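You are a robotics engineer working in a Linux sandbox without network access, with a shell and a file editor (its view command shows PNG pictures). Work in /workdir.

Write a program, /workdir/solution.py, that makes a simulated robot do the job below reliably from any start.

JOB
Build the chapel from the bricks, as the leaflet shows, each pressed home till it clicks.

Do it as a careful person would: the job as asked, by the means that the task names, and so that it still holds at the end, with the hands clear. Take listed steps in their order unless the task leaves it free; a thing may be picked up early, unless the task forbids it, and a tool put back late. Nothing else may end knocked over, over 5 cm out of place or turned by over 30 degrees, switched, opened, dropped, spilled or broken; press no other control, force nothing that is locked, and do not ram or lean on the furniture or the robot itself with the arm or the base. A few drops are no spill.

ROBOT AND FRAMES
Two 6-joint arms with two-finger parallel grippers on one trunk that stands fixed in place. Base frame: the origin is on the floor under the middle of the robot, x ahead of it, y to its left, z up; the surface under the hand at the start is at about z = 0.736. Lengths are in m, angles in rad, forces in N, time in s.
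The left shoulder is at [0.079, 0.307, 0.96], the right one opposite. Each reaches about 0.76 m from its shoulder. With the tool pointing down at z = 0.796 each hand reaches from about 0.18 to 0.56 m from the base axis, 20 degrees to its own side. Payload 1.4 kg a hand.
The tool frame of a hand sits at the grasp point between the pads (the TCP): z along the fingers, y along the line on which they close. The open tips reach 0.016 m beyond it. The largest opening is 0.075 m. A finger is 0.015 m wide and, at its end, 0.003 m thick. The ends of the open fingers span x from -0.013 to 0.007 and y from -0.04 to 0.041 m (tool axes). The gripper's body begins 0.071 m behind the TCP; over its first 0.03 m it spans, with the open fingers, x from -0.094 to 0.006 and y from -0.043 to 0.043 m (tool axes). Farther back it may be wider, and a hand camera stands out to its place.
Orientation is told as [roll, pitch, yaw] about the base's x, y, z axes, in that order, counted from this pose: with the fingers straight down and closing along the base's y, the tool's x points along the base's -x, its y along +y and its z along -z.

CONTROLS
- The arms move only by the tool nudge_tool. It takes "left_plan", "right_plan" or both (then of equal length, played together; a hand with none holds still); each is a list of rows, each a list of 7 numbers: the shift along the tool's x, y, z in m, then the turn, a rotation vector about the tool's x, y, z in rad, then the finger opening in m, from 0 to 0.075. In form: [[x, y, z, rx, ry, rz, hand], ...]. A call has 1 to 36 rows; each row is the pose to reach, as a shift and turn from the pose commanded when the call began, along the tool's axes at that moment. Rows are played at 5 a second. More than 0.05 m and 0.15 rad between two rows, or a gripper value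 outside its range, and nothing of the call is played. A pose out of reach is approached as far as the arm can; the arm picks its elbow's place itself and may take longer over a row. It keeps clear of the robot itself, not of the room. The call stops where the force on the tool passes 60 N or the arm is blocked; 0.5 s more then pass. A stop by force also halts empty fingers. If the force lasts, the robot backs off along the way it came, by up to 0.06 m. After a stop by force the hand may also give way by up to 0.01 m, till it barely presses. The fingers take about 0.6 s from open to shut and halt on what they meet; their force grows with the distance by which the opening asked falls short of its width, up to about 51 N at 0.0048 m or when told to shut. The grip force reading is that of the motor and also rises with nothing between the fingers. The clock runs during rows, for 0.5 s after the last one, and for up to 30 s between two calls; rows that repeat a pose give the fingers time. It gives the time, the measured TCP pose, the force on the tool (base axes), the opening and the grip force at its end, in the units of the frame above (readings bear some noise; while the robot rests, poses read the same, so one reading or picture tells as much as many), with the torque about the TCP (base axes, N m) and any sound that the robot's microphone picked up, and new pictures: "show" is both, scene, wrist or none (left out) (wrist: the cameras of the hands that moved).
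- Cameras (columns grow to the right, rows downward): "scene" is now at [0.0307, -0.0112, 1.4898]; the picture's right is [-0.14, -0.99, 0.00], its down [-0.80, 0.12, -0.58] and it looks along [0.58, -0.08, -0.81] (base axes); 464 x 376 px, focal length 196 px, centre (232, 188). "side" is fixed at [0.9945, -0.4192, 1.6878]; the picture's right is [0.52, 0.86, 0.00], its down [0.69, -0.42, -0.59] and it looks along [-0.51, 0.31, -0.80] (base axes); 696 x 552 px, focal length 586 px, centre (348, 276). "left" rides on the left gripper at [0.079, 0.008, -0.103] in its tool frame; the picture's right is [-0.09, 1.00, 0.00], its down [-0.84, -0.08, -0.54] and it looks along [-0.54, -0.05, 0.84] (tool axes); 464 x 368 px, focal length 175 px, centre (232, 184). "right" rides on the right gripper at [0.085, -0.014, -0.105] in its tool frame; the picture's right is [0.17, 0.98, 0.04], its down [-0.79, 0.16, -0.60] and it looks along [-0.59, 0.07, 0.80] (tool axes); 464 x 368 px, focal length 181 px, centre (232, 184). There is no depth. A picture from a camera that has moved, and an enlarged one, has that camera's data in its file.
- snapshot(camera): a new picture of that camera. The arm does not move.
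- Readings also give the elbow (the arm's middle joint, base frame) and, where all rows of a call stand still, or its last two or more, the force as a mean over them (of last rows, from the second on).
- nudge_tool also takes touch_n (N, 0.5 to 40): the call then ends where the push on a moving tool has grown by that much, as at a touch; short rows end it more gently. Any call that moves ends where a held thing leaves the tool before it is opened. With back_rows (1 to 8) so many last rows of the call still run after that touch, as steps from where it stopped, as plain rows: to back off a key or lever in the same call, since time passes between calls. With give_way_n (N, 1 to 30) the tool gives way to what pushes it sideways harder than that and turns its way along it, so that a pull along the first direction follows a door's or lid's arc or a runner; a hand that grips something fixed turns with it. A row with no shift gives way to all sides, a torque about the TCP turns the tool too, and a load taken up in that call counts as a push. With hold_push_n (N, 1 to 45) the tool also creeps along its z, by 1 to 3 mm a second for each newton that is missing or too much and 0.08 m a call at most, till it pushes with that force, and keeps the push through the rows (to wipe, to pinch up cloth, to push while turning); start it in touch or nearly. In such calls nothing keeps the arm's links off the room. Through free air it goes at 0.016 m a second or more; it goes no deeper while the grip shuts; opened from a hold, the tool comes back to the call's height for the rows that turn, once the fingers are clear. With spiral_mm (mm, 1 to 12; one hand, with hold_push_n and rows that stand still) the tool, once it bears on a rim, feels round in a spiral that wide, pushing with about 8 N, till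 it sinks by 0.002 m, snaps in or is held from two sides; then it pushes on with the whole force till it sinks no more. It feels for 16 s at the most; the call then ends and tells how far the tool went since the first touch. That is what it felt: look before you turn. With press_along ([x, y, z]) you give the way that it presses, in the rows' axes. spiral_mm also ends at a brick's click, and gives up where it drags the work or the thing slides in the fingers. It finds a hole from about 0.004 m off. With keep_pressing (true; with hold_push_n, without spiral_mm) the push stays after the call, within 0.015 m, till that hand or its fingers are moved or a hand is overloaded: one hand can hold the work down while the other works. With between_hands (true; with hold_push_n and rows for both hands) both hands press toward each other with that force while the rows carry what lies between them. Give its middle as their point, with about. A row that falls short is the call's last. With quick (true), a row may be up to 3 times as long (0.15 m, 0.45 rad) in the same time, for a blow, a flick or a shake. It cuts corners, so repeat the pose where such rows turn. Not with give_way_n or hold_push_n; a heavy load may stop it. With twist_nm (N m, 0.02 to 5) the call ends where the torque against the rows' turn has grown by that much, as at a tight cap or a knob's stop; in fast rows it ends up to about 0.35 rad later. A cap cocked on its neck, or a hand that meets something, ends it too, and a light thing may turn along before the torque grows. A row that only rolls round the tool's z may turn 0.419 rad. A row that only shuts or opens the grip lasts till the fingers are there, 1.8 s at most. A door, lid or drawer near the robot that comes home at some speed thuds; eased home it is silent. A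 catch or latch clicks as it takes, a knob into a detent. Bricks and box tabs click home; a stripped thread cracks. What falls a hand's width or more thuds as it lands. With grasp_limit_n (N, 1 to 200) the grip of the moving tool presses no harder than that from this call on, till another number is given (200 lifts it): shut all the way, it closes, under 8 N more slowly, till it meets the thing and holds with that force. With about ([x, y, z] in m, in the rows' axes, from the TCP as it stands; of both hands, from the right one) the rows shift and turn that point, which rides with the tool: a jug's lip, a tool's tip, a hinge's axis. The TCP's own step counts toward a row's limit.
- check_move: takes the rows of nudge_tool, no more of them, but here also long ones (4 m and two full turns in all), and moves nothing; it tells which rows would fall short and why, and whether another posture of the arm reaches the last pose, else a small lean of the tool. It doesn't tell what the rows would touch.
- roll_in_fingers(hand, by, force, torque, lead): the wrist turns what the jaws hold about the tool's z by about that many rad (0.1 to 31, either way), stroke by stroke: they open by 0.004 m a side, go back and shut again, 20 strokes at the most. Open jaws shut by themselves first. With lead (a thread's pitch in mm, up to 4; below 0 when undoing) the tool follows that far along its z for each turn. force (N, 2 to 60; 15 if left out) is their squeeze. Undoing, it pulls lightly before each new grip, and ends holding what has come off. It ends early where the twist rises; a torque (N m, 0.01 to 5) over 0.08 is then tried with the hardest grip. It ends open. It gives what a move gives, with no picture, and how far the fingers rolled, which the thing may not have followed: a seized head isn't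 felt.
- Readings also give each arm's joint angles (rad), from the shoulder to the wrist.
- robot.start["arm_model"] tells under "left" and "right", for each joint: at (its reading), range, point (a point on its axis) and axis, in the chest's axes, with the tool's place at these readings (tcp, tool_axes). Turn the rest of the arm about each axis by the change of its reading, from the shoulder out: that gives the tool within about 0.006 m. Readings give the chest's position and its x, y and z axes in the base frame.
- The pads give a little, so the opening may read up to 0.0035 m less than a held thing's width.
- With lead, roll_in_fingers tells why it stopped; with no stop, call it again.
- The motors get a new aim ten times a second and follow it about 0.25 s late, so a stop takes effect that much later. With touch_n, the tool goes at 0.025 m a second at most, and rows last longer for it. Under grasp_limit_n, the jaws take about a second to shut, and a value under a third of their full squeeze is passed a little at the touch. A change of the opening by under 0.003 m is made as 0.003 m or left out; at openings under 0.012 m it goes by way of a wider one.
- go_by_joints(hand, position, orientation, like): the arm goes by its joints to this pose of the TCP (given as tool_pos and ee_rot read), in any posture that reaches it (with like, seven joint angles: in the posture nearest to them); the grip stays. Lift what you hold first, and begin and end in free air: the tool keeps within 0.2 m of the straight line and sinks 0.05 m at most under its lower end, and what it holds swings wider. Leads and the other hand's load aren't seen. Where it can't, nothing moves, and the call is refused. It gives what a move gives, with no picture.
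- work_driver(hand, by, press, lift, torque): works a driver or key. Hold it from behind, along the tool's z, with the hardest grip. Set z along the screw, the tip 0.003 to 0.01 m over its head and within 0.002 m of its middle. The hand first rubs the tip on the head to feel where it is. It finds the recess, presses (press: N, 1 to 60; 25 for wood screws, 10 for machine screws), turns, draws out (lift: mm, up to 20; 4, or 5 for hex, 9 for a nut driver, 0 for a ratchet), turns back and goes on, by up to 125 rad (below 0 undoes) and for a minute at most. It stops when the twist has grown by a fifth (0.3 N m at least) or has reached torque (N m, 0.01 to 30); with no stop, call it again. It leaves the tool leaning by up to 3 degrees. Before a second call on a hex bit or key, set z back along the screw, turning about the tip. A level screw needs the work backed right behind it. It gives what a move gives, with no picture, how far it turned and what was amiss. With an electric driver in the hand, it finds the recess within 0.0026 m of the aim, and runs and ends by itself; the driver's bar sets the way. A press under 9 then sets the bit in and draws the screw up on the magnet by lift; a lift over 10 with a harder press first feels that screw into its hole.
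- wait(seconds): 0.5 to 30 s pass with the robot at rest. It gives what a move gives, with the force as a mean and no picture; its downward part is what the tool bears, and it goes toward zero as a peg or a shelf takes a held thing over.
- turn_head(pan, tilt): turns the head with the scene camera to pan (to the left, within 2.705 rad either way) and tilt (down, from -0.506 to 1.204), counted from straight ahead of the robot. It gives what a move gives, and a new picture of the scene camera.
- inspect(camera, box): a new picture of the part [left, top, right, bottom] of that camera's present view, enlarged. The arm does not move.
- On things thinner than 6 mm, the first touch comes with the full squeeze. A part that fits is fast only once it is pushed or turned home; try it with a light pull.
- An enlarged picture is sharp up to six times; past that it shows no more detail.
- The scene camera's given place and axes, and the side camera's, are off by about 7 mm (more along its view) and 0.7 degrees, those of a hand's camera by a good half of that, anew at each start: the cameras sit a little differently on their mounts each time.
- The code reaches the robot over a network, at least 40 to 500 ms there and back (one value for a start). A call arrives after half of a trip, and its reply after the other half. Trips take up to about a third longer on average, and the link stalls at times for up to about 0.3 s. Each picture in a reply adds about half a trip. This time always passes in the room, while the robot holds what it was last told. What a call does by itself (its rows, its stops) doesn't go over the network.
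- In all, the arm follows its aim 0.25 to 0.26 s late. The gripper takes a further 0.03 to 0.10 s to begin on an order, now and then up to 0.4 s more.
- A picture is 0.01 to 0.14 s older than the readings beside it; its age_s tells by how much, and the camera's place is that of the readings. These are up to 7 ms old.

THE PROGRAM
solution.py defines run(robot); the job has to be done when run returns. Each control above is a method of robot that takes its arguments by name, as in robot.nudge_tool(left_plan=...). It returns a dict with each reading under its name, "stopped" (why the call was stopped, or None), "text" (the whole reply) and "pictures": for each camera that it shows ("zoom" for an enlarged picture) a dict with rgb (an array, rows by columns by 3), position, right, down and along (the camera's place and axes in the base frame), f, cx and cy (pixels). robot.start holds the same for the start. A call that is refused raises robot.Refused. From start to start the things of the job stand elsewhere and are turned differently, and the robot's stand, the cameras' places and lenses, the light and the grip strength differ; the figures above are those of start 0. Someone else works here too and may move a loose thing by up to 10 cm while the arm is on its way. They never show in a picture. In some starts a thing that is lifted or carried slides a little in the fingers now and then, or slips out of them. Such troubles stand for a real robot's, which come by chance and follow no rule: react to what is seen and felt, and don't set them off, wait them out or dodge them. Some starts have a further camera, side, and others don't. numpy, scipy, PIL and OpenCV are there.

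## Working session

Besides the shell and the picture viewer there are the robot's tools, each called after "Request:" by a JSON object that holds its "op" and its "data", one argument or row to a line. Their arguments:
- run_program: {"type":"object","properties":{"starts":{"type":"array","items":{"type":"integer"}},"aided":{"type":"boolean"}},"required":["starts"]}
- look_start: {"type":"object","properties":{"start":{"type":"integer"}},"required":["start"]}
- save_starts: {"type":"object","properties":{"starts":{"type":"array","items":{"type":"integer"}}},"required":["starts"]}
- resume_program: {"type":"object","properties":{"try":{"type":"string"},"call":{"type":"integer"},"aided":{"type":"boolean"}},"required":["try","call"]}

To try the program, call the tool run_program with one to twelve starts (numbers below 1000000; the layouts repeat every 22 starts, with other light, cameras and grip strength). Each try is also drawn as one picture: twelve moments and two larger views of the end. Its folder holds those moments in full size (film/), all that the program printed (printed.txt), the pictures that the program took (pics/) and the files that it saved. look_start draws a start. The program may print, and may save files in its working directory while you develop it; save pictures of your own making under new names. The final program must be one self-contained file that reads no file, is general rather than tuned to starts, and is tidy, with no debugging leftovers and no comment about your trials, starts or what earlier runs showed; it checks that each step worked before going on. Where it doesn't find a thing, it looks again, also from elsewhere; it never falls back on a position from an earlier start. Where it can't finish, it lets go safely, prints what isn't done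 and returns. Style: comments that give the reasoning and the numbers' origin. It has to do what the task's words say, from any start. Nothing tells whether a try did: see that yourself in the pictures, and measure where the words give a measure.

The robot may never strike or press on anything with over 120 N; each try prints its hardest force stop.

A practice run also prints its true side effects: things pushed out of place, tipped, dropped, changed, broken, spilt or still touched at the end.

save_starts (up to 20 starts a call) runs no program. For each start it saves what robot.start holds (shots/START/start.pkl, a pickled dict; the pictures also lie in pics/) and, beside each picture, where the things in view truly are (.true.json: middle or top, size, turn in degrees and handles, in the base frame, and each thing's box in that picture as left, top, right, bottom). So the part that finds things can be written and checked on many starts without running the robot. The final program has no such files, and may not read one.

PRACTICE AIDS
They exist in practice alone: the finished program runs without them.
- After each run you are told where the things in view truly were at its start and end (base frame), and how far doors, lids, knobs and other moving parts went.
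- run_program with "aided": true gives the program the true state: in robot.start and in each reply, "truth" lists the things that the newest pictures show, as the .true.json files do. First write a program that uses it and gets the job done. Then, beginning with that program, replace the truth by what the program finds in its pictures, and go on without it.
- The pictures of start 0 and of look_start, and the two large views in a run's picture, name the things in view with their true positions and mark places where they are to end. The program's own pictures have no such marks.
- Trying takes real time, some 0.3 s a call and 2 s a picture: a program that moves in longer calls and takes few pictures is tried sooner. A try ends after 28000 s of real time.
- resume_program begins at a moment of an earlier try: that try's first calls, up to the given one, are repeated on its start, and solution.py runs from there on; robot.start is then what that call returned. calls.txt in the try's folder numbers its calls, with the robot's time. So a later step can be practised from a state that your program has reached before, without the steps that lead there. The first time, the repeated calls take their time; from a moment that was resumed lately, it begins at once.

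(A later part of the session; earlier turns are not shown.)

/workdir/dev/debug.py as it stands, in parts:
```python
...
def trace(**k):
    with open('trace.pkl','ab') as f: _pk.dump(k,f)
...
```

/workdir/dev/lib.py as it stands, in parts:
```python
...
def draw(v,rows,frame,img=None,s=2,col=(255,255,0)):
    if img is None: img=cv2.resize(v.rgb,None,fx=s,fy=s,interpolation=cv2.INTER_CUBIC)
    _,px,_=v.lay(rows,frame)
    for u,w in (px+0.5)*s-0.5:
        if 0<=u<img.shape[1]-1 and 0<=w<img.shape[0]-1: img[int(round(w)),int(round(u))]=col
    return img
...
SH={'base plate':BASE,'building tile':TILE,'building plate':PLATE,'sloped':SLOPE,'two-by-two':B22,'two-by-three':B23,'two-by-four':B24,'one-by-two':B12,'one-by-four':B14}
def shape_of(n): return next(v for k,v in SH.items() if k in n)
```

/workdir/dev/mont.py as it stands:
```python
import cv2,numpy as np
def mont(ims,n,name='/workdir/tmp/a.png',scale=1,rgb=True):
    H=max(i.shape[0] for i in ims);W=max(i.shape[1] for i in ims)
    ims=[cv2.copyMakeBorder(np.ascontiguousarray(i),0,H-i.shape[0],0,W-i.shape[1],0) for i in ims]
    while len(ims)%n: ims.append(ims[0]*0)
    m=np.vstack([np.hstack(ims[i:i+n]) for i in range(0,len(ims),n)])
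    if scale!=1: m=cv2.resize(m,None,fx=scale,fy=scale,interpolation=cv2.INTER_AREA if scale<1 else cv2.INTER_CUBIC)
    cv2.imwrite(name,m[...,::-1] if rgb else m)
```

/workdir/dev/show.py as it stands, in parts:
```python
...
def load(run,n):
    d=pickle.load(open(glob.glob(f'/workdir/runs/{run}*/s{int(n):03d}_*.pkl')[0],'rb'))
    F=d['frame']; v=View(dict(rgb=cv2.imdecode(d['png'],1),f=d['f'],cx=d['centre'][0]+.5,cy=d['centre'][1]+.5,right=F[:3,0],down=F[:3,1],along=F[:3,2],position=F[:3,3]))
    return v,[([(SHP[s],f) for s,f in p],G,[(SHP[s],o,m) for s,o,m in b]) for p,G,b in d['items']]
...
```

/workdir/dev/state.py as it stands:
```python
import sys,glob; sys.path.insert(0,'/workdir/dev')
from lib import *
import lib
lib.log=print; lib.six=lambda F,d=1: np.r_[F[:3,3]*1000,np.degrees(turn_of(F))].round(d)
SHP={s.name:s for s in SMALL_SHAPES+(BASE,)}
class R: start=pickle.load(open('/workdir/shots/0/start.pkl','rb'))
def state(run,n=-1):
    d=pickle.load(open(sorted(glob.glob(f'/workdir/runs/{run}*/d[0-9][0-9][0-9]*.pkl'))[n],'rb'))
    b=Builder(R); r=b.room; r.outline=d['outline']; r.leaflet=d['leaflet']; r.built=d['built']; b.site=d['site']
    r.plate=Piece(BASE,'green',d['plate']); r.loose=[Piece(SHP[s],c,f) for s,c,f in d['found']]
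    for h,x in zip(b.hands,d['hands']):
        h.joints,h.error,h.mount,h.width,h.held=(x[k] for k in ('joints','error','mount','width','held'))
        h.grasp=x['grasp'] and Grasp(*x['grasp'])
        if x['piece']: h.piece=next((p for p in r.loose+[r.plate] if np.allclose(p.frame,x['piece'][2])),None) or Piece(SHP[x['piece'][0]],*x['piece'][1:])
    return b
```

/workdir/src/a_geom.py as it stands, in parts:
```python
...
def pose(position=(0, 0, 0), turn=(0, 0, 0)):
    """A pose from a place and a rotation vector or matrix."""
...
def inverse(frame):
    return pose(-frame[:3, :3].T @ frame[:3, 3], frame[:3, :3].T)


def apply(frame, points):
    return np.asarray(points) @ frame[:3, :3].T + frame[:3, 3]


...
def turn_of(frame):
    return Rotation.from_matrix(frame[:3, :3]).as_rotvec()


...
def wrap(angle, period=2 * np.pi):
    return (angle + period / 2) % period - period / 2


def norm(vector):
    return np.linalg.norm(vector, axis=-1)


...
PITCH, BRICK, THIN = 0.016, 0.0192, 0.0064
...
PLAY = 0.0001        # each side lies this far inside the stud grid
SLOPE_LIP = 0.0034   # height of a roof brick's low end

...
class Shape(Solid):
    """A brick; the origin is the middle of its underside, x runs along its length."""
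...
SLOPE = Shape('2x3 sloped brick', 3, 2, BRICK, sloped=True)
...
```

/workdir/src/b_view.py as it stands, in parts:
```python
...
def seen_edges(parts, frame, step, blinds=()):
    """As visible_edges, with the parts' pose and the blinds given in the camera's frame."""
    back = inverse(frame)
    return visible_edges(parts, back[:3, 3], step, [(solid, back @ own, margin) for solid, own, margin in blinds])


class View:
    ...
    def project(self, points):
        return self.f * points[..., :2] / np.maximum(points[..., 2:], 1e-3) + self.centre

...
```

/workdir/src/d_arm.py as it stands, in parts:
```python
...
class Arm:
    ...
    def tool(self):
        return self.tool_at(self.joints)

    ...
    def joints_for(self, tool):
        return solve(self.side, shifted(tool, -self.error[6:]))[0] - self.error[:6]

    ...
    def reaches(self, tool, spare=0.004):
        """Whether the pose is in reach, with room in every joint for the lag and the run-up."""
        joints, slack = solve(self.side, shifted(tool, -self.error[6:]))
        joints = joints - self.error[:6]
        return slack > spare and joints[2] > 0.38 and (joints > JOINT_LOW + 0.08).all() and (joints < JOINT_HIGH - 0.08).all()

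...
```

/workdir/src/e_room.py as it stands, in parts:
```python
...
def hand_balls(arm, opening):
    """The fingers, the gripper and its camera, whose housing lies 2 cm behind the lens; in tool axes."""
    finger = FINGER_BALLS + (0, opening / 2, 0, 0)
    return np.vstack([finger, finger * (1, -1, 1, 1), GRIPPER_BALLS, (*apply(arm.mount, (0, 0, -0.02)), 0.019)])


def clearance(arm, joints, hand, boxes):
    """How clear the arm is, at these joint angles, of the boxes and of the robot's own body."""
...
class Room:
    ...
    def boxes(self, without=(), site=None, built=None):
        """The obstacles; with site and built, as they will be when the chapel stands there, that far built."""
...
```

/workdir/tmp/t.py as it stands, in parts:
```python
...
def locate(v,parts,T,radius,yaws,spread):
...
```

```bash
cd /workdir; awk '/BUILT 10/,/END/' runs/022_start36/trace.txt | head -36 | cut -c1-190
```

```text
[167] BUILT 10 white 2x2 brick t 878.90 clicks 5
[167] take right red 2x3 sloped brick [ 521.96 -184.08] lean 14.82 t 878.90
[167]     crept 1.34
[167]   sight red 2x3 sloped brick 0.93 [-0.6  0.1 -4.5  0.6  4.  -0.8]
[168]   sight red 2x3 sloped brick 0.88 [ 3.7 -1.2  0.2  0.6  4.3  0.4]
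[169]   miss 3.59 -0.56 -0.55
[169]   sight red 2x3 sloped brick 0.90 [-0.5  0.   0.1  0.6  4.4 -0. ]
[170]   miss 1.88 0.39 0.40
[170]   width 30.40
[170]   held 0.90 [ 0.5  0.1  1.3  0.  -0.1 -0. ]
[171]   hold 0.90 [ 1.3 -0.2 -0.7 -0.8 -4.1  0.1]
[172]   hover [-4.5  0.9 32.5  0.5  0.  -0.7] q 0.92 0.88 moved [-0.3  1.1 -0.1] tilt [0.16 0.24]
[173]   peck 0 123456 [-1.69 -0.07  2.43 -0.56  0.01  0.08] [0.04 0.06] q 0.90 0.90 moved [-0.2 -1.2  0.3] 0
[174]   press 14 [-1.79 -0.1   2.36 -0.6   0.07  0.06] [4.08 0.02] q 0.90 0.90 moved [-0. -0. -0.] [-0.3, -0.3, 16.5] 0 None
[174]   held 0.91 [-0.5  0.1  1.   0.2  3.8  0.1]
[176]   press 23 [-1.42 -0.04  1.04 -0.4   3.69  0.08] [2.41 0.05] q 0.91 0.90 moved [-0.8  0.   0. ] [0.3, 0.0, 24.4] 1 None
[177]   press 34 [-1.87 -0.16  0.65 -0.2   3.63  0.11] [2.44 0.03] q 0.88 0.89 moved [-0.1  0.1  0. ] [1.4, 2.4, 37.1] 1 None
[178]   press 46 [-1.69 -0.12  0.82 -0.19  3.57  0.13] [2.43 0.01] q 0.89 0.90 moved [ 0. -0.  0.] [0.5, 1.3, 44.9] 1 None
[179]   relaxed [-1.62 -0.08  0.8  -0.09  3.68  0.05] [2.34 0.03] q 0.88 0.90 moved [ 0.1 -0.   0. ]
[180]   peck 1 234    [-1.5  -0.15  0.92 -0.65  3.44  0.17] [1.41 0.07] q 0.88 0.91 moved [ 1.9  0.4 -0.1] 1
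[181]   press 14 [-1.78 -0.23  0.63 -0.72  3.49  0.19] [2.58 0.1 ] q 0.88 0.91 moved [ 0.  0. -0.] [1.1, 0.4, 17.9] 1 None
[182]   press 23 [-1.79 -0.17  0.64 -0.67  3.5   0.16] [2.6  0.03] q 0.87 0.91 moved [-0.1 -0.   0. ] [-0.4, 0.8, 26.6] 1 None
[183]   press 34 [-1.56 -0.19  0.87 -0.68  3.48  0.15] [2.58 0.08] q 0.88 0.91 moved [-0.  0. -0.] [1.4, 1.5, 34.6] 1 None
[184]   press 46 [-1.82 -0.18  0.55 -0.49  3.52  0.23] [2.53 0.05] q 0.88 0.91 moved [0.1 0.  0. ] [0.2, 2.2, 47.7] 1 None
[185]   relaxed [-1.73 -0.16  0.68 -0.44  3.51  0.15] [2.57 0.03] q 0.88 0.92 moved [-0. -0.  0.]
[186]   peck 2 1234   [-1.79  0.26  2.   -0.52  2.54  0.19] [0.06 0.41] q 0.89 0.82 moved [ 1.  -2.5  0.3] 1
[187]   press 14 [-1.36 -0.18  1.   -0.82  3.35  0.28] [2.65 0.07] q 0.88 0.92 moved [-1.2  0.2  0.1] [1.0, 1.2, 19.6] 1 None
[188]   press 23 [-1.41 -0.17  0.89 -0.66  3.35  0.3 ] [2.61 0.06] q 0.89 0.92 moved [ 0.  0. -0.] [0.0, 1.0, 25.1] 1 None
[189]   press 34 [-1.35 -0.2   0.92 -0.59  3.33  0.36] [2.56 0.09] q 0.87 0.92 moved [-0.  0.  0.] [1.8, 0.4, 34.5] 1 None
[190]   press 46 [-1.43 -0.21  0.84 -0.58  3.34  0.37] [2.58 0.1 ] q 0.88 0.92 moved [ 0. -0.  0.] [1.1, 0.5, 45.1] 1 None
[191]   relaxed [-1.5  -0.14  0.78 -0.46  3.37  0.28] [2.6  0.02] q 0.89 0.92 moved [-0. -0.  0.]
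[192]   peck 3 1234   [-1.06 -0.17  1.15 -0.74  3.45  0.3 ] [1.26 0.02] q 0.90 0.92 moved [ 1.  -0.6  0.2] 1
[193]   press 14 [-1.44 -0.16  0.73 -0.38  3.17  0.23] [2.69 0.03] q 0.87 0.93 moved [-0.3  0.   0.1] [-0.5, -2.4, 15.6] 1 None
[194]   press 23 [-1.55 -0.15  0.59 -0.41  3.18  0.12] [2.7  0.02] q 0.89 0.92 moved [-0.  0.  0.] [1.5, -0.5, 26.9] 1 None
[195]   press 34 [-1.61 -0.21  0.54 -0.48  3.22  0.13] [2.74 0.07] q 0.88 0.93 moved [-0.  0. -0.] [0.2, -1.3, 35.1] 1 None
[196]   press 46 [-1.5  -0.16  0.65 -0.44  3.16  0.15] [2.68 0.03] q 0.89 0.93 moved [ 0. -0.  0.] [0.7, -0.3, 45.0] 1 None
```

```bash
cd /workdir; cat dev/lib.py; python3 dev/show.py 1.5 022_start36:168,168b,179,179b
```

```text
import glob,sys,pickle
sys.path.insert(0,'/workdir/dev')
for _f in sorted(glob.glob('/workdir/src/*.py')): exec(compile(open(_f).read(),_f,'exec'),globals())
from mont import mont
np.set_printoptions(precision=4,suppress=True,linewidth=170)
def draw(v,rows,frame,img=None,s=2,col=(255,255,0)):
    if img is None: img=cv2.resize(v.rgb,None,fx=s,fy=s,interpolation=cv2.INTER_CUBIC)
    _,px,_=v.lay(rows,frame)
    for u,w in (px+0.5)*s-0.5:
        if 0<=u<img.shape[1]-1 and 0<=w<img.shape[0]-1: img[int(round(w)),int(round(u))]=col
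    return img
def truth_pose(t): return flat(t['centre'][0],t['centre'][1],t['foot_top_z'][0],np.radians(t['yaw']))
SH={'base plate':BASE,'building tile':TILE,'building plate':PLATE,'sloped':SLOPE,'two-by-two':B22,'two-by-three':B23,'two-by-four':B24,'one-by-two':B12,'one-by-four':B14}
def shape_of(n): return next(v for k,v in SH.items() if k in n)
```

View /workdir/tmp/a.png

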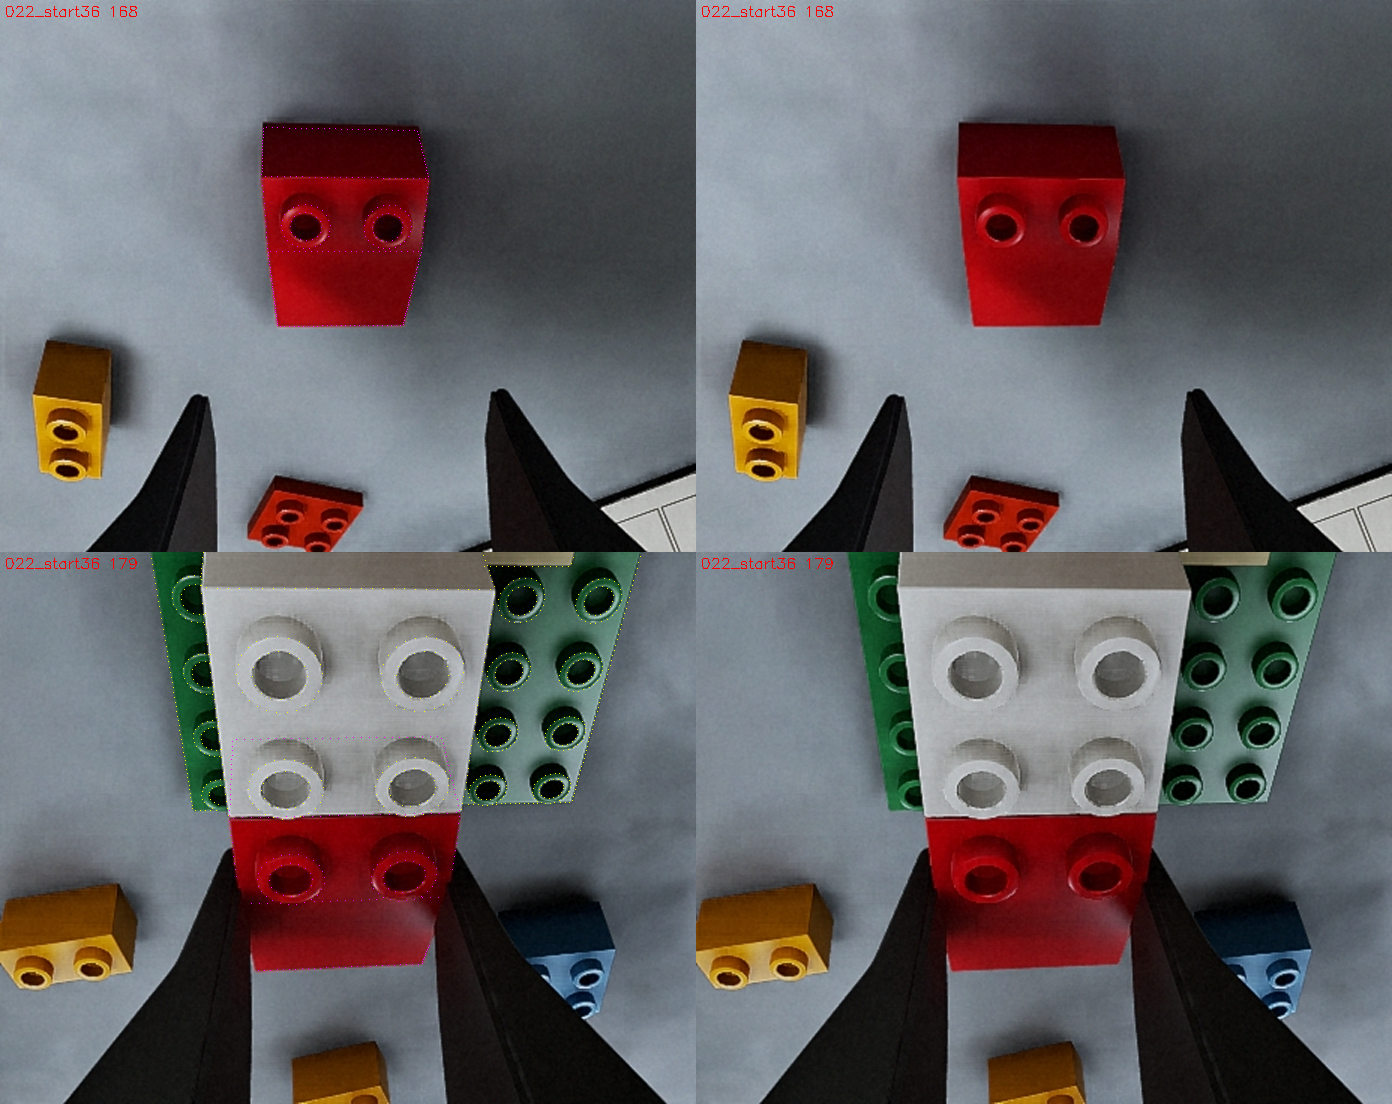

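```bash
cd /workdir; grep -h -E "sight red 2x3 sloped" runs/02*/trace.txt | head -0; for r in runs/02*_start*; do grep -H -E "sight red 2x3 sloped" $r/trace.txt | cut -c1-140; done; cat > tmp/lip.py <<'E'
import sys; sys.path.insert(0,'/workdir/dev')
from show import *
import lib,re
cases=[]
for r in sorted(glob.glob('/workdir/runs/02*_start*')):
    for l in open(r+'/trace.txt'):
        if 'sight red 2x3 sloped' in l: cases.append((r.split('/')[-1],int(l[1:4])+1))
cases+= [('022_start36',179),('022_start36',185)]
for run,n in cases:
    try: v,items=load(run,n)
    except Exception as e: continue
    p,G,b=items[0]
    if p[0][0] is not SLOPE: continue
    out=[]
    for lip in (3.4,5,5.8,6.4,7,8):
        lib.SLOPE_LIP=lip/1000; S=Shape('s',3,2,BRICK,sloped=True)
        ref=items[1][1] if len(items)>1 else None
        best=max((locate(v,[(S,np.eye(4))],G@pose(S.middle,(0,t,0))@pose(-S.middle),.003,(.008,)*3+(.1,)*3,blinds=b+([(s,ref@f,.001) for s,f in items[1][0][-1:]] if ref is not None else [])) for t in (0,-.06)),key=lambda r:r[1])
        d=inverse(ref if ref is not None else G)@best[0]
        out.append(f'{lip}: q{best[1]:.3f} {np.degrees(turn_of(d))[1]:+.1f}'+(f' {(d[:3,3]*1000).round(1)}' if ref is not None else ''))
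    print(run,n,' | '.join(out))
E
python3 tmp/lip.py
```

```text
runs/020_start28/trace.txt:[034]   sight red 2x3 sloped brick 0.94 [-5.5  0.2 -2.4  0.   2.6  0. ]
runs/020_start28/trace.txt:[035]   sight red 2x3 sloped brick 0.92 [-0.1 -0.3  1.1  0.5  3.   1. ]
runs/020_start28/trace.txt:[036]   sight red 2x3 sloped brick 0.93 [-0.   0.3 -0.3  0.5  2.4 -0.3]
runs/020_start28/trace.txt:[037]   sight red 2x3 sloped brick 0.94 [ 1.8  1.1 -0.6  0.4 -3.2 -0.1]
runs/021_start32/trace.txt:[027]   sight red 2x3 sloped brick 0.93 [-2.5  1.3  0.2 -0.1  3.6  0.3]
runs/021_start32/trace.txt:[028]   sight red 2x3 sloped brick 0.87 [ 1.4 -4.4 -0.6  0.6  0.   0.2]
runs/021_start32/trace.txt:[029]   sight red 2x3 sloped brick 0.93 [-1.5  1.2  1.1  0.5 -0.3  0.3]
runs/021_start36/trace.txt:[029]   sight red 2x3 sloped brick 0.93 [-3.2  1.4 -0.3  0.   1.  -1.8]
runs/021_start36/trace.txt:[030]   sight red 2x3 sloped brick 0.92 [ 0.6 -0.9  0.9 -0.3  1.4  0.6]
runs/021_start36/trace.txt:[031]   sight red 2x3 sloped brick 0.94 [-1.6  0.5  2.5 -0.2  1.  -0.3]
runs/022_start32/trace.txt:[027]   sight red 2x3 sloped brick 0.93 [-4.   1.8  0.7 -0.1  4.   0.3]
runs/022_start32/trace.txt:[028]   sight red 2x3 sloped brick 0.87 [ 2.  -4.3 -1.1  0.5  0.2  0. ]
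runs/022_start32/trace.txt:[030]   sight red 2x3 sloped brick 0.93 [-1.5 -0.6  1.5  0.5 -0.1  0.6]
runs/022_start36/trace.txt:[034]   sight red 2x3 sloped brick 0.93 [-2.8  2.  -0.1 -0.1  0.9 -1.7]
runs/022_start36/trace.txt:[035]   sight red 2x3 sloped brick 0.90 [ 0.8 -1.1  0.7 -0.5  1.3  1.1]
runs/022_start36/trace.txt:[037]   sight red 2x3 sloped brick 0.94 [-1.2  0.4  2.1 -0.2  1.   1. ]
runs/022_start36/trace.txt:[167]   sight red 2x3 sloped brick 0.93 [-0.6  0.1 -4.5  0.6  4.  -0.8]
runs/022_start36/trace.txt:[168]   sight red 2x3 sloped brick 0.88 [ 3.7 -1.2  0.2  0.6  4.3  0.4]
runs/022_start36/trace.txt:[169]   sight red 2x3 sloped brick 0.90 [-0.5  0.   0.1  0.6  4.4 -0. ]
020_start28 35 3.4: q0.939 +0.3 | 5: q0.938 +0.3 | 5.8: q0.937 -0.0 | 6.4: q0.937 -0.3 | 7: q0.936 -0.4 | 8: q0.937 -0.1
020_start28 36 3.4: q0.920 +0.1 | 5: q0.923 +0.9 | 5.8: q0.922 +0.4 | 6.4: q0.922 -0.3 | 7: q0.922 -1.0 | 8: q0.922 -1.7
020_start28 37 3.4: q0.930 +0.0 | 5: q0.930 +0.7 | 5.8: q0.930 +0.4 | 6.4: q0.930 +0.0 | 7: q0.930 -0.3 | 8: q0.929 -0.9
020_start28 38 3.4: q0.939 -0.1 | 5: q0.940 +1.5 | 5.8: q0.935 +2.1 | 6.4: q0.934 +2.6 | 7: q0.934 +2.1 | 8: q0.933 +1.1
021_start32 28 3.4: q0.928 +0.5 | 5: q0.936 -1.1 | 5.8: q0.937 -1.9 | 6.4: q0.936 -2.5 | 7: q0.935 -3.1 | 8: q0.937 -4.2
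021_start32 29 3.4: q0.875 +0.0 | 5: q0.875 +0.0 | 5.8: q0.875 +0.0 | 6.4: q0.875 +0.0 | 7: q0.875 +0.0 | 8: q0.875 +0.0
021_start32 30 3.4: q0.933 -0.0 | 5: q0.932 +2.4 | 5.8: q0.936 +0.8 | 6.4: q0.932 +1.0 | 7: q0.932 +0.4 | 8: q0.938 -0.6
021_start36 30 3.4: q0.929 +0.0 | 5: q0.929 +0.0 | 5.8: q0.939 +0.4 | 6.4: q0.941 -0.2 | 7: q0.940 -0.7 | 8: q0.938 -1.7
021_start36 31 3.4: q0.919 +0.1 | 5: q0.919 +0.1 | 5.8: q0.919 +0.1 | 6.4: q0.919 +0.1 | 7: q0.919 +0.1 | 8: q0.919 +0.1
021_start36 32 3.4: q0.938 -0.0 | 5: q0.938 -0.0 | 5.8: q0.938 -0.0 | 6.4: q0.938 -0.0 | 7: q0.937 -0.1 | 8: q0.944 -1.2
022_start32 28 3.4: q0.932 +0.0 | 5: q0.936 -1.5 | 5.8: q0.936 -2.2 | 6.4: q0.936 -2.7 | 7: q0.934 -3.4 | 8: q0.932 -4.5
022_start32 29 3.4: q0.867 +0.1 | 5: q0.867 +0.1 | 5.8: q0.867 +0.0 | 6.4: q0.867 +0.1 | 7: q0.867 +0.1 | 8: q0.867 +0.0
022_start32 31 3.4: q0.932 -0.0 | 5: q0.936 +2.2 | 5.8: q0.938 +1.4 | 6.4: q0.937 +1.0 | 7: q0.936 +0.4 | 8: q0.936 -0.6
022_start36 35 3.4: q0.934 -0.0 | 5: q0.934 -0.0 | 5.8: q0.943 +0.5 | 6.4: q0.946 -0.0 | 7: q0.946 -0.6 | 8: q0.944 -1.5
022_start36 36 3.4: q0.904 +0.0 | 5: q0.904 +0.0 | 5.8: q0.904 +0.0 | 6.4: q0.904 +0.0 | 7: q0.904 +0.0 | 8: q0.904 +0.0
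022_start36 38 3.4: q0.938 +0.0 | 5: q0.938 +0.0 | 5.8: q0.938 +0.0 | 6.4: q0.938 +0.0 | 7: q0.938 +0.0 | 8: q0.940 -0.8
022_start36 168 3.4: q0.931 +0.0 | 5: q0.940 -1.5 | 5.8: q0.941 -2.3 | 6.4: q0.941 -2.8 | 7: q0.942 -3.2 | 8: q0.942 -4.1
022_start36 169 3.4: q0.880 +0.0 | 5: q0.900 -1.7 | 5.8: q0.903 -2.4 | 6.4: q0.904 -3.0 | 7: q0.902 -3.5 | 8: q0.904 -4.6
022_start36 170 3.4: q0.905 +0.0 | 5: q0.918 -1.7 | 5.8: q0.920 -2.5 | 6.4: q0.921 -3.0 | 7: q0.924 -3.7 | 8: q0.927 -4.9
022_start36 179 3.4: q0.889 +3.7 [-1.7 -0.2  0.8] | 5: q0.892 +2.1 [-0.9 -0.2  0.4] | 5.8: q0.893 +1.2 [-0.5 -0.2  0.2] | 6.4: q0.893 +0.6 [-0.2 -0.2  0.1] | 7: q0.893 -0.0 [ 0.1 -0.2 -0.1] | 8: q0.894 -1.2 [ 0.5 -0.2 -0.4]
022_start36 185 3.4: q0.883 +3.5 [-1.8 -0.2  0.7] | 5: q0.888 +2.0 [-1.  -0.2  0.3] | 5.8: q0.889 +1.2 [-0.6 -0.2  0.2] | 6.4: q0.889 +0.6 [-0.3 -0.2  0. ] | 7: q0.887 -0.1 [ 0.1 -0.2 -0. ] | 8: q0.888 -1.2 [ 0.6 -0.2 -0.2]
```

```bash
cd /workdir; sed -i 's/SLOPE_LIP = 0.0034 /SLOPE_LIP = 0.0068 /' src/a_geom.py; cat > tmp/lip2.py <<'E'
import sys; sys.path.insert(0,'/workdir/dev')
from show import *
ims=[]
for run,n in (('020_start28',35),('022_start32',31),('022_start36',35),('022_start36',168)):
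    v,items=load(run,n); p,G,b=items[0]
    best=max((locate(v,p,G@pose(SLOPE.middle,(0,t,0))@pose(-SLOPE.middle),.003,(.008,)*3+(.1,)*3,blinds=b) for t in (0,-.06)),key=lambda r:r[1])
    img=draw(v,seen_edges(p,best[0],.001,b),best[0],None,3,(0,255,255)); c=(v.project(apply(best[0],SLOPE.middle))*3).astype(int)
    img=np.pad(img,((300,300),(300,300),(0,0)))[c[1]+50:c[1]+550,c[0]+50:c[0]+550]; ims.append(img)
cv2.imwrite('/workdir/tmp/a.png',np.vstack([np.hstack(ims[:2]),np.hstack(ims[2:])])[...,::-1])
E
python3 tmp/lip2.py
```

```text
(no output)
```

View /workdir/tmp/a.png

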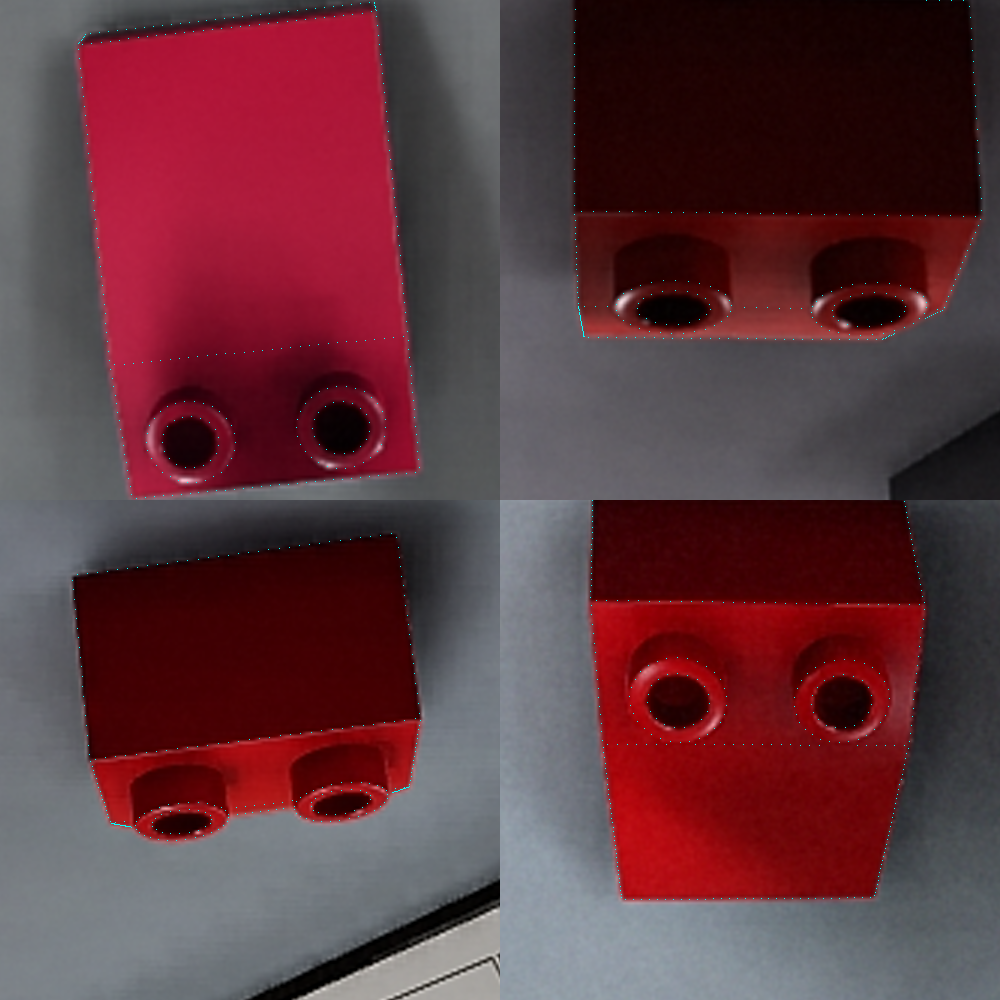

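```bash
cd /workdir; awk '/BUILT 10/{exit} /peck|press|relaxed|hover|BUILT/' runs/022_start36/trace.txt | sed 's/ q 0\.[0-9]* / q /; s/  */ /g' | cut -c7-150
```

```text
hover [-2.2 3.7 32.6 0.2 0.6 -0.3] q 0.94 moved [ 0.8 -2.1 0.3] tilt [0.12 0.56]
peck 0 123456 [ 2.99 -0.27 3.39 -0.71 -0.47 -0.1 ] [2.96 0.55] q 0.94 moved [ 0. 0.4 -0.2] 0
peck 1 1234 [ 0.88 -0.22 3.39 -0.66 -0.42 0.28] [0.85 0.61] q 0.94 moved [-0.2 -0.1 -0. ] 0
peck 2 1234 [-0.51 -0.21 3.55 -0.73 0.35 0.04] [-0.52 0.42] q 0.93 moved [ 0.6 -0.5 0.1] 0
peck 3 1234 [ 0.31 -0.88 -0.51 -0.57 -0.11 0.93] [0.1 4.43] q 0.93 moved [ 0.4 -0.4 -0.2] 0
press 14 [ 0.18 -0.67 -0.33 -0.49 0.09 0.47] [0.25 0.15] q 0.93 moved [-0. -0. -0.] [0.7, -0.1, 15.5] 0 None
press 23 [ 0.21 -0.82 -0.54 -0.33 -0.11 0.49] [0.17 0.17] q 0.93 moved [ 0. -0. 0.] [0.0, 0.9, 25.1] 1 None
relaxed [ 0.29 -0.75 -0.5 -0.3 -0.49 0.85] [0.16 0.26] q 0.94 moved [0. 0. 0.]
BUILT 1 beige 2x2 tile t 377.30 clicks 1
hover [-0.6 2.6 32.8 -0.2 0.2 2.1] q 0.94 moved [-5.7 -0.9 -2.3] tilt [0.09 0.23]
peck 0 123456 [-7.05 3.64 3.7 0.24 1.64 0.36] [-7.5 3.62] q 0.94 moved [ 2.3 -0.3 0.2] 0
peck 1 123456 [-1.3 2.96 3.89 0.64 -1.26 -0.08] [-1.55 2.95] q 0.94 moved [ 0.4 -0.2 0. ] 0
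peck 2 123456 [ 0.24 0.74 4.12 -0.08 0.64 0.11] [0.26 0.74] q 0.94 moved [-0.9 -0.9 -0.1] 0
peck 3 1234 [ 0.75 -0.19 -0.05 -0.32 0.62 -0.3 ] [-3.77 -0.4 ] q 0.94 moved [0.3 0.3 0.1] 0
press 14 [ 0.96 -0.03 0.03 -0.06 0.04 0.07] [0.9 0.08] q 0.94 moved [-0. -0. 0.] [1.0, 0.0, 16.5] 0 None
press 23 [ 0.87 -0.17 -0.07 -0.3 0.36 -0.3 ] [0.72 0.21] q 0.93 moved [-0. 0. 0.] [1.4, 0.6, 25.4] 0 None
press 34 [ 0.81 -0.15 0.17 -0.23 -0.01 -0.24] [0.91 0.19] q 0.94 moved [ 0. -0. -0.] [2.7, 0.2, 34.0] 0 None
press 46 [ 0.92 -0.07 -0.31 -0.04 -1.34 0.02] [0.52 0.11] q 0.94 moved [ 0.3 -0. 0.1] [2.4, -0.1, 45.1] 1 None
relaxed [ 0.97 -0.03 -0.41 -0.03 -1.22 -0.01] [0.47 0.08] q 0.94 moved [ 0. 0. -0.]
BUILT 2 brown 2x2 brick t 430.40 clicks 2
hover [ 0.6 2.8 34.1 -0.4 0.4 0.4] q 0.93 moved [ 1.1 -2.1 -0.3] tilt [0.3 0.01]
peck 0 123456 [ 0.5 -0.05 0.14 0.07 0.4 -0.01] [-3.73 -0.25] q 0.95 moved [-1. 1.2 0.1] 0
press 14 [ 0.63 -0.01 0.02 0.14 0.35 -0.02] [0.61 0.04] q 0.95 moved [-0. -0. -0.] [1.3, -0.7, 15.8] 0 None
press 23 [ 0.54 -0.05 -0.24 -0.25 -0.32 -0.05] [0.27 0.07] q 0.95 moved [ 0.2 -0.1 0. ] [-1.0, 1.3, 25.6] 1 None
relaxed [ 0.55 -0.02 -0.24 -0.21 -0.33 -0.02] [0.27 0.04] q 0.95 moved [ 0. -0. 0.]
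BUILT 3 grey 2x3 brick t 458.20 clicks 3
hover [ 4.4 -2.2 33.9 0.3 1.1 0.8] q 0.93 moved [ 2.1 2.2 -0.2] tilt [-0.29 0.63]
peck 0 123456 [ 5.58 0. 4.14 0.34 -0.65 0.2 ] [5.62 0. ] q 0.91 moved [-0.6 -1.2 -0.1] 0
peck 1 12346 [ 0.15 0.04 0.02 -0.01 -0.15 -0.09] [-4.39 0.19] q 0.92 moved [ 0. -0.1 -0.1] 1
press 14 [ 0.8 0.11 -0.49 0.05 -0.27 0.49] [0.22 0.14] q 0.92 moved [ 0.1 -0. 0. ] [0.5, -2.0, 18.7] 1 None
relaxed [ 0.42 0.01 -0.18 -0.04 -0.12 0.02] [0.19 0.03] q 0.92 moved [-0.1 -0. -0. ]
BUILT 4 grey 2x3 brick t 499.40 clicks 1
hover [-9.2 2.4 28.3 1.3 0.2 -1. ] q 0.92 moved [ 3.5 -1.3 0.6] tilt [-0.1 -0.17]
peck 0 123456 [ 0.84 -0.13 3.65 -0.68 0.66 -0.02] [0.85 0.37] q 0.91 moved [-1. 2.3 -0.3] 0
peck 1 1234 [ 0.64 -1.61 3.22 1.01 0.05 0.12] [ 0.67 -0.65] q 0.90 moved [-0.1 -0.2 0. ] 0
peck 2 1234 [-0.83 -1.23 3.51 0.55 -0.62 0.37] [-0.8 -0.55] q 0.91 moved [0.4 0.1 0. ] 0
peck 3 1234 [-2.17 3.27 3.61 -0.83 -0.1 0.06] [-2.15 3.84] q 0.92 moved [ 0.4 -1.8 0.1] 0
peck 4 1234 [-0.15 -1.48 -1.18 0.76 -0.17 -0.01] [0.07 4.48] q 0.92 moved [ 0. -1. 0.2] 1
press 14 [-0.16 -1.61 -1.3 0.75 -0.28 0.05] [0.13 0.1 ] q 0.92 moved [ 0. -0. -0.] [0.7, 0.3, 14.3] 1 None
relaxed [-0.14 -1.54 -1.2 0.59 -0.3 0.1 ] [0.16 0.09] q 0.92 moved [-0. 0. 0.]
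BUILT 5 brown 2x2 brick t 543.70 clicks 2
hover [-7.3 -1.2 34.1 -0.4 1.4 0.8] q 0.91 moved [ 0.9 -0.4 -0.1] tilt [-0.14 0.41]
peck 0 123456 [-6.23 -0.23 3.63 -0.01 -1.2 0.13] [-6.75 -0.21] q 0.90 moved [ 0.9 -0.3 -0. ] 0
peck 1 123456 [-0.73 0.06 3.93 -0.28 0.31 -0.3 ] [-0.91 0.07] q 0.90 moved [-0.3 -0.1 0.1] 0
peck 2 1234 [-3.01 -2.72 3.58 -0.31 -0.78 0.16] [-3.56 -2.69] q 0.90 moved [ 1.2 0.4 -0.2] 0
peck 3 1234 [ 1.37 1.83 3.61 0.3 -0.72 -0.31] [0.86 1.86] q 0.90 moved [-1.3 -0. 0.1] 0
peck 4 1234 [-2.15 -2.16 3.63 -0.54 -0.73 0.2 ] [-2.64 -2.13] q 0.91 moved [ 1.4 0.1 -0.2] 0
peck 5 1234 [ 1.4 1.42 3.52 0.09 -0.67 -0.09] [0.79 1.45] q 0.90 moved [-0.3 0.2 -0. ] 0
peck 6 1234 [-0.45 -0.25 3.57 -0.43 -0.63 -0.07] [-1.01 -0.23] q 0.90 moved [ 0.7 0.2 -0.1] 0
peck 7 1234 [ 0.7 1.79 3.51 0.26 -0.77 -0.03] [0.07 1.82] q 0.90 moved [-0.2 -0.2 0. ] 0
peck 8 234 [ 1.09 -0.14 -0.65 -0.32 -0.88 -0.21] [-3.92 0.12] q 0.90 moved [-1. 0.2 0.1] 1
press 14 [ 1.11 -0.01 -0.63 -0.08 -0.94 0.02] [0.41 0.05] q 0.91 moved [-0. 0. 0.] [0.9, 0.9, 16.4] 1 None
relaxed [ 1.11 -0.01 -0.67 -0.04 -0.93 0.02] [0.38 0.05] q 0.91 moved [-0. 0. 0.]
BUILT 6 blue 2x3 brick t 606.20 clicks 3
hover [-2.8 0.3 31.8 -0. -1.5 0.9] q 0.92 moved [-0.4 -0.9 -0.1] tilt [-0.12 0.6 ]
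peck 0 123456 [-6.46 0.62 3.96 0.12 0.6 -0.32] [-6.3 0.61] q 0.91 moved [ 1. 0.8 -0. ] 0
peck 1 1234 [-0.72 -0.77 4. 0.06 0.32 0.49] [-0.61 -0.77] q 0.91 moved [ 0.2 -0.2 0.1] 0
peck 2 1234 [ 0.12 1.91 4.17 0.42 0.42 -0.09] [0.05 1.91] q 0.92 moved [-0.3 -1.4 0.3] 0
peck 3 1234 [-0.04 -1.56 4.07 -0.12 0.46 0.07] [-0.01 -1.56] q 0.91 moved [-0.6 0. -0.1] 0
peck 4 1234 [-0.7 -1.53 4. -0.12 0.53 0.07] [-0.6 -1.54] q 0.92 moved [ 1.5 -0.1 0.2] 0
peck 5 1234 [-0.01 -1.27 4.05 -0.16 0.25 0.38] [ 0.04 -1.28] q 0.91 moved [-0.3 0.2 -0. ] 0
peck 6 1234 [-0.12 -0.17 0.14 -0.01 0.01 0.14] [ 4.27 -0.36] q 0.92 moved [ 1.1 -0.2 0.1] 1
press 14 [-0.58 -0.1 -0.34 0.1 0.27 0.08] [0.18 0.12] q 0.90 moved [ 0. 0. -0.] [0.5, 0.2, 15.3] 1 None
relaxed [-0.84 -0.06 -0.5 0.07 0.32 -0.02] [0.25 0.09] q 0.92 moved [ 0. -0. 0.]
BUILT 7 purple 2x3 brick t 667.30 clicks 4
hover [-3.6 -0. 31.6 -0.4 0.6 0.2] q 0.93 moved [3.3 1.6 0.3] tilt [0.42 0.03]
peck 0 123456 [-0.93 0.31 4.59 0.38 -0.27 0.21] [-0.38 0.35] q 0.94 moved [ 0.1 0.3 -0.1] 0
peck 1 1234 [-1.52 0.58 4.3 0.32 -0.42 0.21] [-1.29 0.59] q 0.94 moved [ 2.4 -0.4 0. ] 0
peck 2 1234 [-1.57 -1.27 4.55 0.39 -0.32 -0.19] [-1.06 -1.24] q 0.94 moved [2.5 0.5 0.2] 0
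peck 3 1234 [-1.34 0.65 4.46 0.25 -0.22 -0.1 ] [-0.94 0.68] q 0.94 moved [ 1.8 -0.7 0.1] 0
peck 4 1234 [-0.94 0.66 4.5 0.3 -0.22 -0.12] [-0.49 0.68] q 0.94 moved [ 1.6 -0.1 0.1] 0
peck 5 1234 [-1.02 0.52 4.51 0.34 -0.25 -0.14] [-0.56 0.55] q 0.94 moved [ 1.8 -1. -0.1] 0
peck 6 1234 [-1.11 -1.14 4.41 0.3 -0.41 -0.45] [-0.76 -1.13] q 0.94 moved [2. 0.8 0.2] 0
peck 7 1234 [-0.73 -0.42 4.43 0.27 -0.38 -0.42] [-0.36 -0.4 ] q 0.94 moved [1.7 0.3 0.1] 0
peck 8 1234 [ 0.2 0. 2.94 0.31 -0.08 0.07] [-1.09 -0.07] q 0.94 moved [ 0. 0.2 -0.3] 0
press 14 [ 0.24 -0. 0.23 0.12 -0.25 0.04] [0.44 0.01] q 0.93 moved [ 0.1 -0. 0. ] [-0.2, 0.5, 14.8] 1 None
relaxed [ 0.24 0.01 0.23 0.18 -0.23 0.08] [0.45 0.01] q 0.93 moved [ 0. 0. -0.]
BUILT 8 white 2x4 brick t 738.30 clicks 4
hover [-0.6 -1.8 33.4 -0.5 -0.5 0.7] q 0.90 moved [-3.5 -0.9 -0.2] tilt [0.17 0.47]
peck 0 123456 [-6.71 0.08 3.97 0.23 0.2 -0.31] [-6.57 0.07] q 0.93 moved [ 1.9 -0.1 0.2] 0
peck 1 1234 [-0.48 -0.18 0.07 -0.04 0.28 0.28] [ 4.08 -0.36] q 0.92 moved [-0.5 -0.1 0.1] 1
press 14 [-0.5 -0.09 0.03 0.19 0.31 0.27] [0.48 0.11] q 0.92 moved [-0. 0. -0.] [0.0, 0.7, 15.4] 1 None
relaxed [-0.54 -0.02 -0.08 0.34 0.24 0.15] [0.4 0.04] q 0.92 moved [ 0.1 -0. 0. ]
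BUILT 9 white 2x4 brick t 797.40 clicks 5
hover [ 0.1 2.7 31. 0.1 -0.1 0.1] q 0.88 moved [ 1.8 -1.1 -0.1] tilt [ 0.02 -0.02]
peck 0 123456 [-2.02 -1.2 4.53 -0.2 -0. -0.27] [-1.53 -1.18] q 0.92 moved [0.7 1.3 0.1] 0
peck 1 1234 [-2.88 -2.31 4.51 -0.12 0.14 -0.61] [-2.42 -2.29] q 0.92 moved [1.8 1.6 0.2] 0
peck 2 1234 [-2.55 0.41 4.41 -0. -0.22 -0.01] [-2.2 0.43] q 0.92 moved [2.4 0. 0.1] 0
peck 3 1234 [-0.85 0.47 4.31 0.03 -0.25 -0.04] [-0.61 0.48] q 0.91 moved [ 2.5 -0.2 0.1] 0
peck 4 1234 [-1.07 0.31 4.42 -0.13 -0.02 -0.26] [-0.7 0.32] q 0.91 moved [ 1.9 -0.5 -0. ] 0
peck 5 1234 [-0.29 0.31 4.39 0.12 -0.16 -0.12] [0.04 0.33] q 0.91 moved [1.7 0.1 0.1] 0
peck 6 1234 [-1.18 0.58 4.54 0.12 0.01 -0.19] [-0.69 0.6 ] q 0.91 moved [ 2.3 -0.3 0. ] 0
peck 7 1234 [-1.08 0.34 4.47 0.01 -0.14 -0.35] [-0.66 0.36] q 0.91 moved [ 2.1 -0.2 0.1] 0
peck 8 1234 [-0.69 0.73 4.47 -0.07 -0.18 -0.35] [-0.27 0.75] q 0.91 moved [ 2.1 -0.7 -0. ] 0
peck 9 1234 [-0.14 -0.81 4.39 0.27 0.32 -0.32] [ 0.19 -0.8 ] q 0.92 moved [0.9 0.6 0.1] 0
peck 10 1234 [-0.79 1.13 4.52 -0.03 0.1 -0.35] [-0.33 1.15] q 0.92 moved [ 0.7 -0.8 -0.1] 0
peck 11 1234 [ 0.41 0.04 0.1 0.06 -0.32 -0.14] [-4.08 -0.17] q 0.92 moved [-0. 0.2 -0.3] 1
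press 14 [ 0.35 0.09 0.14 0.07 -0.27 0.03] [0.45 0.08] q 0.91 moved [ 0.1 0. -0. ] [0.9, 0.0, 17.3] 1 None
relaxed [ 0.41 -0. 0.11 -0.06 -0.35 -0.15] [0.48 0.02] q 0.92 moved [-0.1 0. 0. ]
```

```bash
cd /workdir; cat tmp/p1.py; cat > tmp/r1.py <<'E'
import sys; sys.path.insert(0,'/workdir/dev')
from state import *
b=state('022_start29'); h=b.hands[1]; hb=hand_balls(h,.075); bx=b.room.boxes()
print(h.joints,h.tool[:3,3],h.error,h.reaches(h.tool,.002),h.reaches(h.home,.002),h.joints_for(h.home))
print(clearance(h,h.joints,hb,bx),clearance(h,h.joints_for(h.home),hb,bx),b.room.leaflet)
a,c=h.joints,h.joints_for(h.home)
print([round(clearance(h,a+(c-a)*s,hb,bx),3) for s in np.linspace(0,1,20)])
E
python3 tmp/r1.py; ls shots
```

```text
import sys,time; sys.path.insert(0,'dev')
from lib import *
M=pickle.load(open('tmp/maps.pkl','rb')); SHP={s.name:s for s in SMALL_SHAPES}
class R: start=pickle.load(open('shots/0/start.pkl','rb'))
def room_of(n):
    m=M[n]; room=Room(); room.arms=[Hand(R,k,room) for k in SIDES]; room.outline=m['outline']; room.leaflet=m['leaflet']
    room.plate=Piece(BASE,'green',m['plate']); room.loose=[Piece(SHP[s],c,f) for s,c,f in m['found']]
    return room
if __name__=='__main__':
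  for n in map(int,sys.argv[1:]):
    room=room_of(n); t=time.time(); site=room.choose_site(); t1=time.time()-t
    if site is None: print(n,'NO SITE',t1); continue
    serves=[a.name[0] for a in room.arms if all(any(can_build(a,site@sl,g) for sl in same_places(st) for g in grasps_of(st.shape)) for st in CHAPEL)]
    msg=[]; t=time.time(); way=room.in_the_way(site) if norm(site[:3,3]-room.plate.frame[:3,3])>1e-6 or abs(yaw_of(site)-yaw_of(room.plate.frame))>1e-6 else []
    for p in way:
        d=room.detour(p,site)
        if d: p.frame=d[2]
        else: msg.append(('cannot clear',p.name))
    mv=norm(site[:3,3]-room.plate.frame[:3,3]); room.plate.frame=site; nd=0; leans=[]
    for p in room.queue():
        if not room.is_handy(p,site):
            d=room.detour(p,site)
            if d: p.frame=d[2]; nd+=1; leans.append(round(np.degrees(d[1].lean)))
            else: msg.append((p.name,[round(a.radius(p.frame[:3,3]),3) for a in room.arms],p.frame[:2,3].round(2).tolist(),len(list(islice(room.holds(p,p.frame,room.boxes([p])),5)))))
    print(n,'site',site[:2,3].round(2),round(np.degrees(yaw_of(site))),serves,'move %.2f'%mv,'clear',len(way),'detours',leans,msg,'t %.0f %.0f'%(t1,time.time()-t),flush=True)
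[ 0.7025  0.5525  1.4701  0.9777  1.4271 -0.4833] [ 0.3719 -0.0285  0.8791] [-0.0007 -0.0055 -0.0123 -0.0553  0.0227 -0.0201 -0.0084  0.002  -0.0135] True False [-1.3271  0.2146  1.4729  1.5273  1.5481  0.0423]
0.10306878952250818 0.15910848050834864 [(array([[ 0.9657,  0.0237,  0.2587,  0.8575],
       [-0.0229,  0.9997, -0.0061,  0.0272],
       [-0.2588,  0.    ,  0.9659,  0.8687],
       [ 0.    ,  0.    ,  0.    ,  1.    ]]), (0.1, np.float64(0.24533207578850927), 0.18))]
[np.float64(0.103), np.float64(0.113), np.float64(0.112), np.float64(0.122), np.float64(0.127), np.float64(0.135), np.float64(0.152), np.float64(0.165), np.float64(0.179), np.float64(0.171), np.float64(0.164), np.float64(0.158), np.float64(0.154), np.float64(0.152), np.float64(0.15), np.float64(0.15), np.float64(0.152), np.float64(0.154), np.float64(0.155), np.float64(0.159)]
0
1
10
11
12
13
14
15
16
17
18
19
2
20
21
22
23
24
25
3
4
44
45
5
6
7
8
9
```

```bash
cd /workdir; cat > tmp/far.py <<'E'
import sys,json; sys.path.insert(0,'dev')
from lib import *
for n in list(range(26))+[44,45]:
    T={}
    for f in glob.glob(f'shots/{n}/pics/*.true.json'):
        d=json.load(open(f)); d=d if isinstance(d,list) else d.get('things',d)
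        for t in d: T[(t['name'],tuple(np.round(t['centre'],2)))]=t
    out=[]
    for t in T.values():
        if 'leaflet' in t['name'] or not any(k in t['name'] for k in SH): continue
        c=np.array(t['centre'][:2]); v=min((c-(.06,s*.3) for s in (1,-1)),key=norm); r=norm(v)
        if r>.655: out.append((round(r,3),t['name'].split()[0]+' '+shape_of(t['name']).name[:7],c.round(2).tolist(),round(np.degrees(wrap(np.radians(t['yaw'])-np.arctan2(v[1],v[0]),np.pi)))))
    print(n,*[f'{a} {b} {c} {d};' for a,b,c,d in sorted(out)[::-1]])
E
python3 tmp/far.py
```

```text
0
1
2
3 0.67 blue 2x3 bri [0.71, 0.14] 15; 0.655 yellow 1x2 bri [0.71, 0.22] -83;
4 0.667 blue 2x3 bri [0.69, 0.51] 81;
5 0.661 yellow 1x2 bri [0.71, 0.41] 38;
6
7
8 0.725 grey 2x3 bri [0.78, 0.23] -50; 0.665 purple 2x3 bri [0.71, -0.44] 39;
9 0.674 red 2x3 slo [0.67, 0.01] -45;
10 0.658 red 2x3 slo [0.7, -0.13] 4;
11 0.731 purple 2x3 bri [0.79, 0.29] 19; 0.722 brown 2x2 bri [0.78, 0.2] 52;
12 0.661 beige 2x2 til [0.66, 0.03] 65;
13
14
15
16 0.734 brown 2x2 bri [0.79, 0.35] 27;
17 0.692 light 2x2 bri [0.69, 0.02] -84;
18
19 0.658 white 2x2 bri [0.72, 0.26] 78;
20 0.672 blue 2x3 bri [0.73, 0.32] -84;
21
22
23
24
25 0.67 blue 2x3 bri [0.71, 0.14] 15; 0.655 yellow 1x2 bri [0.71, 0.22] -83;
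44
45
```

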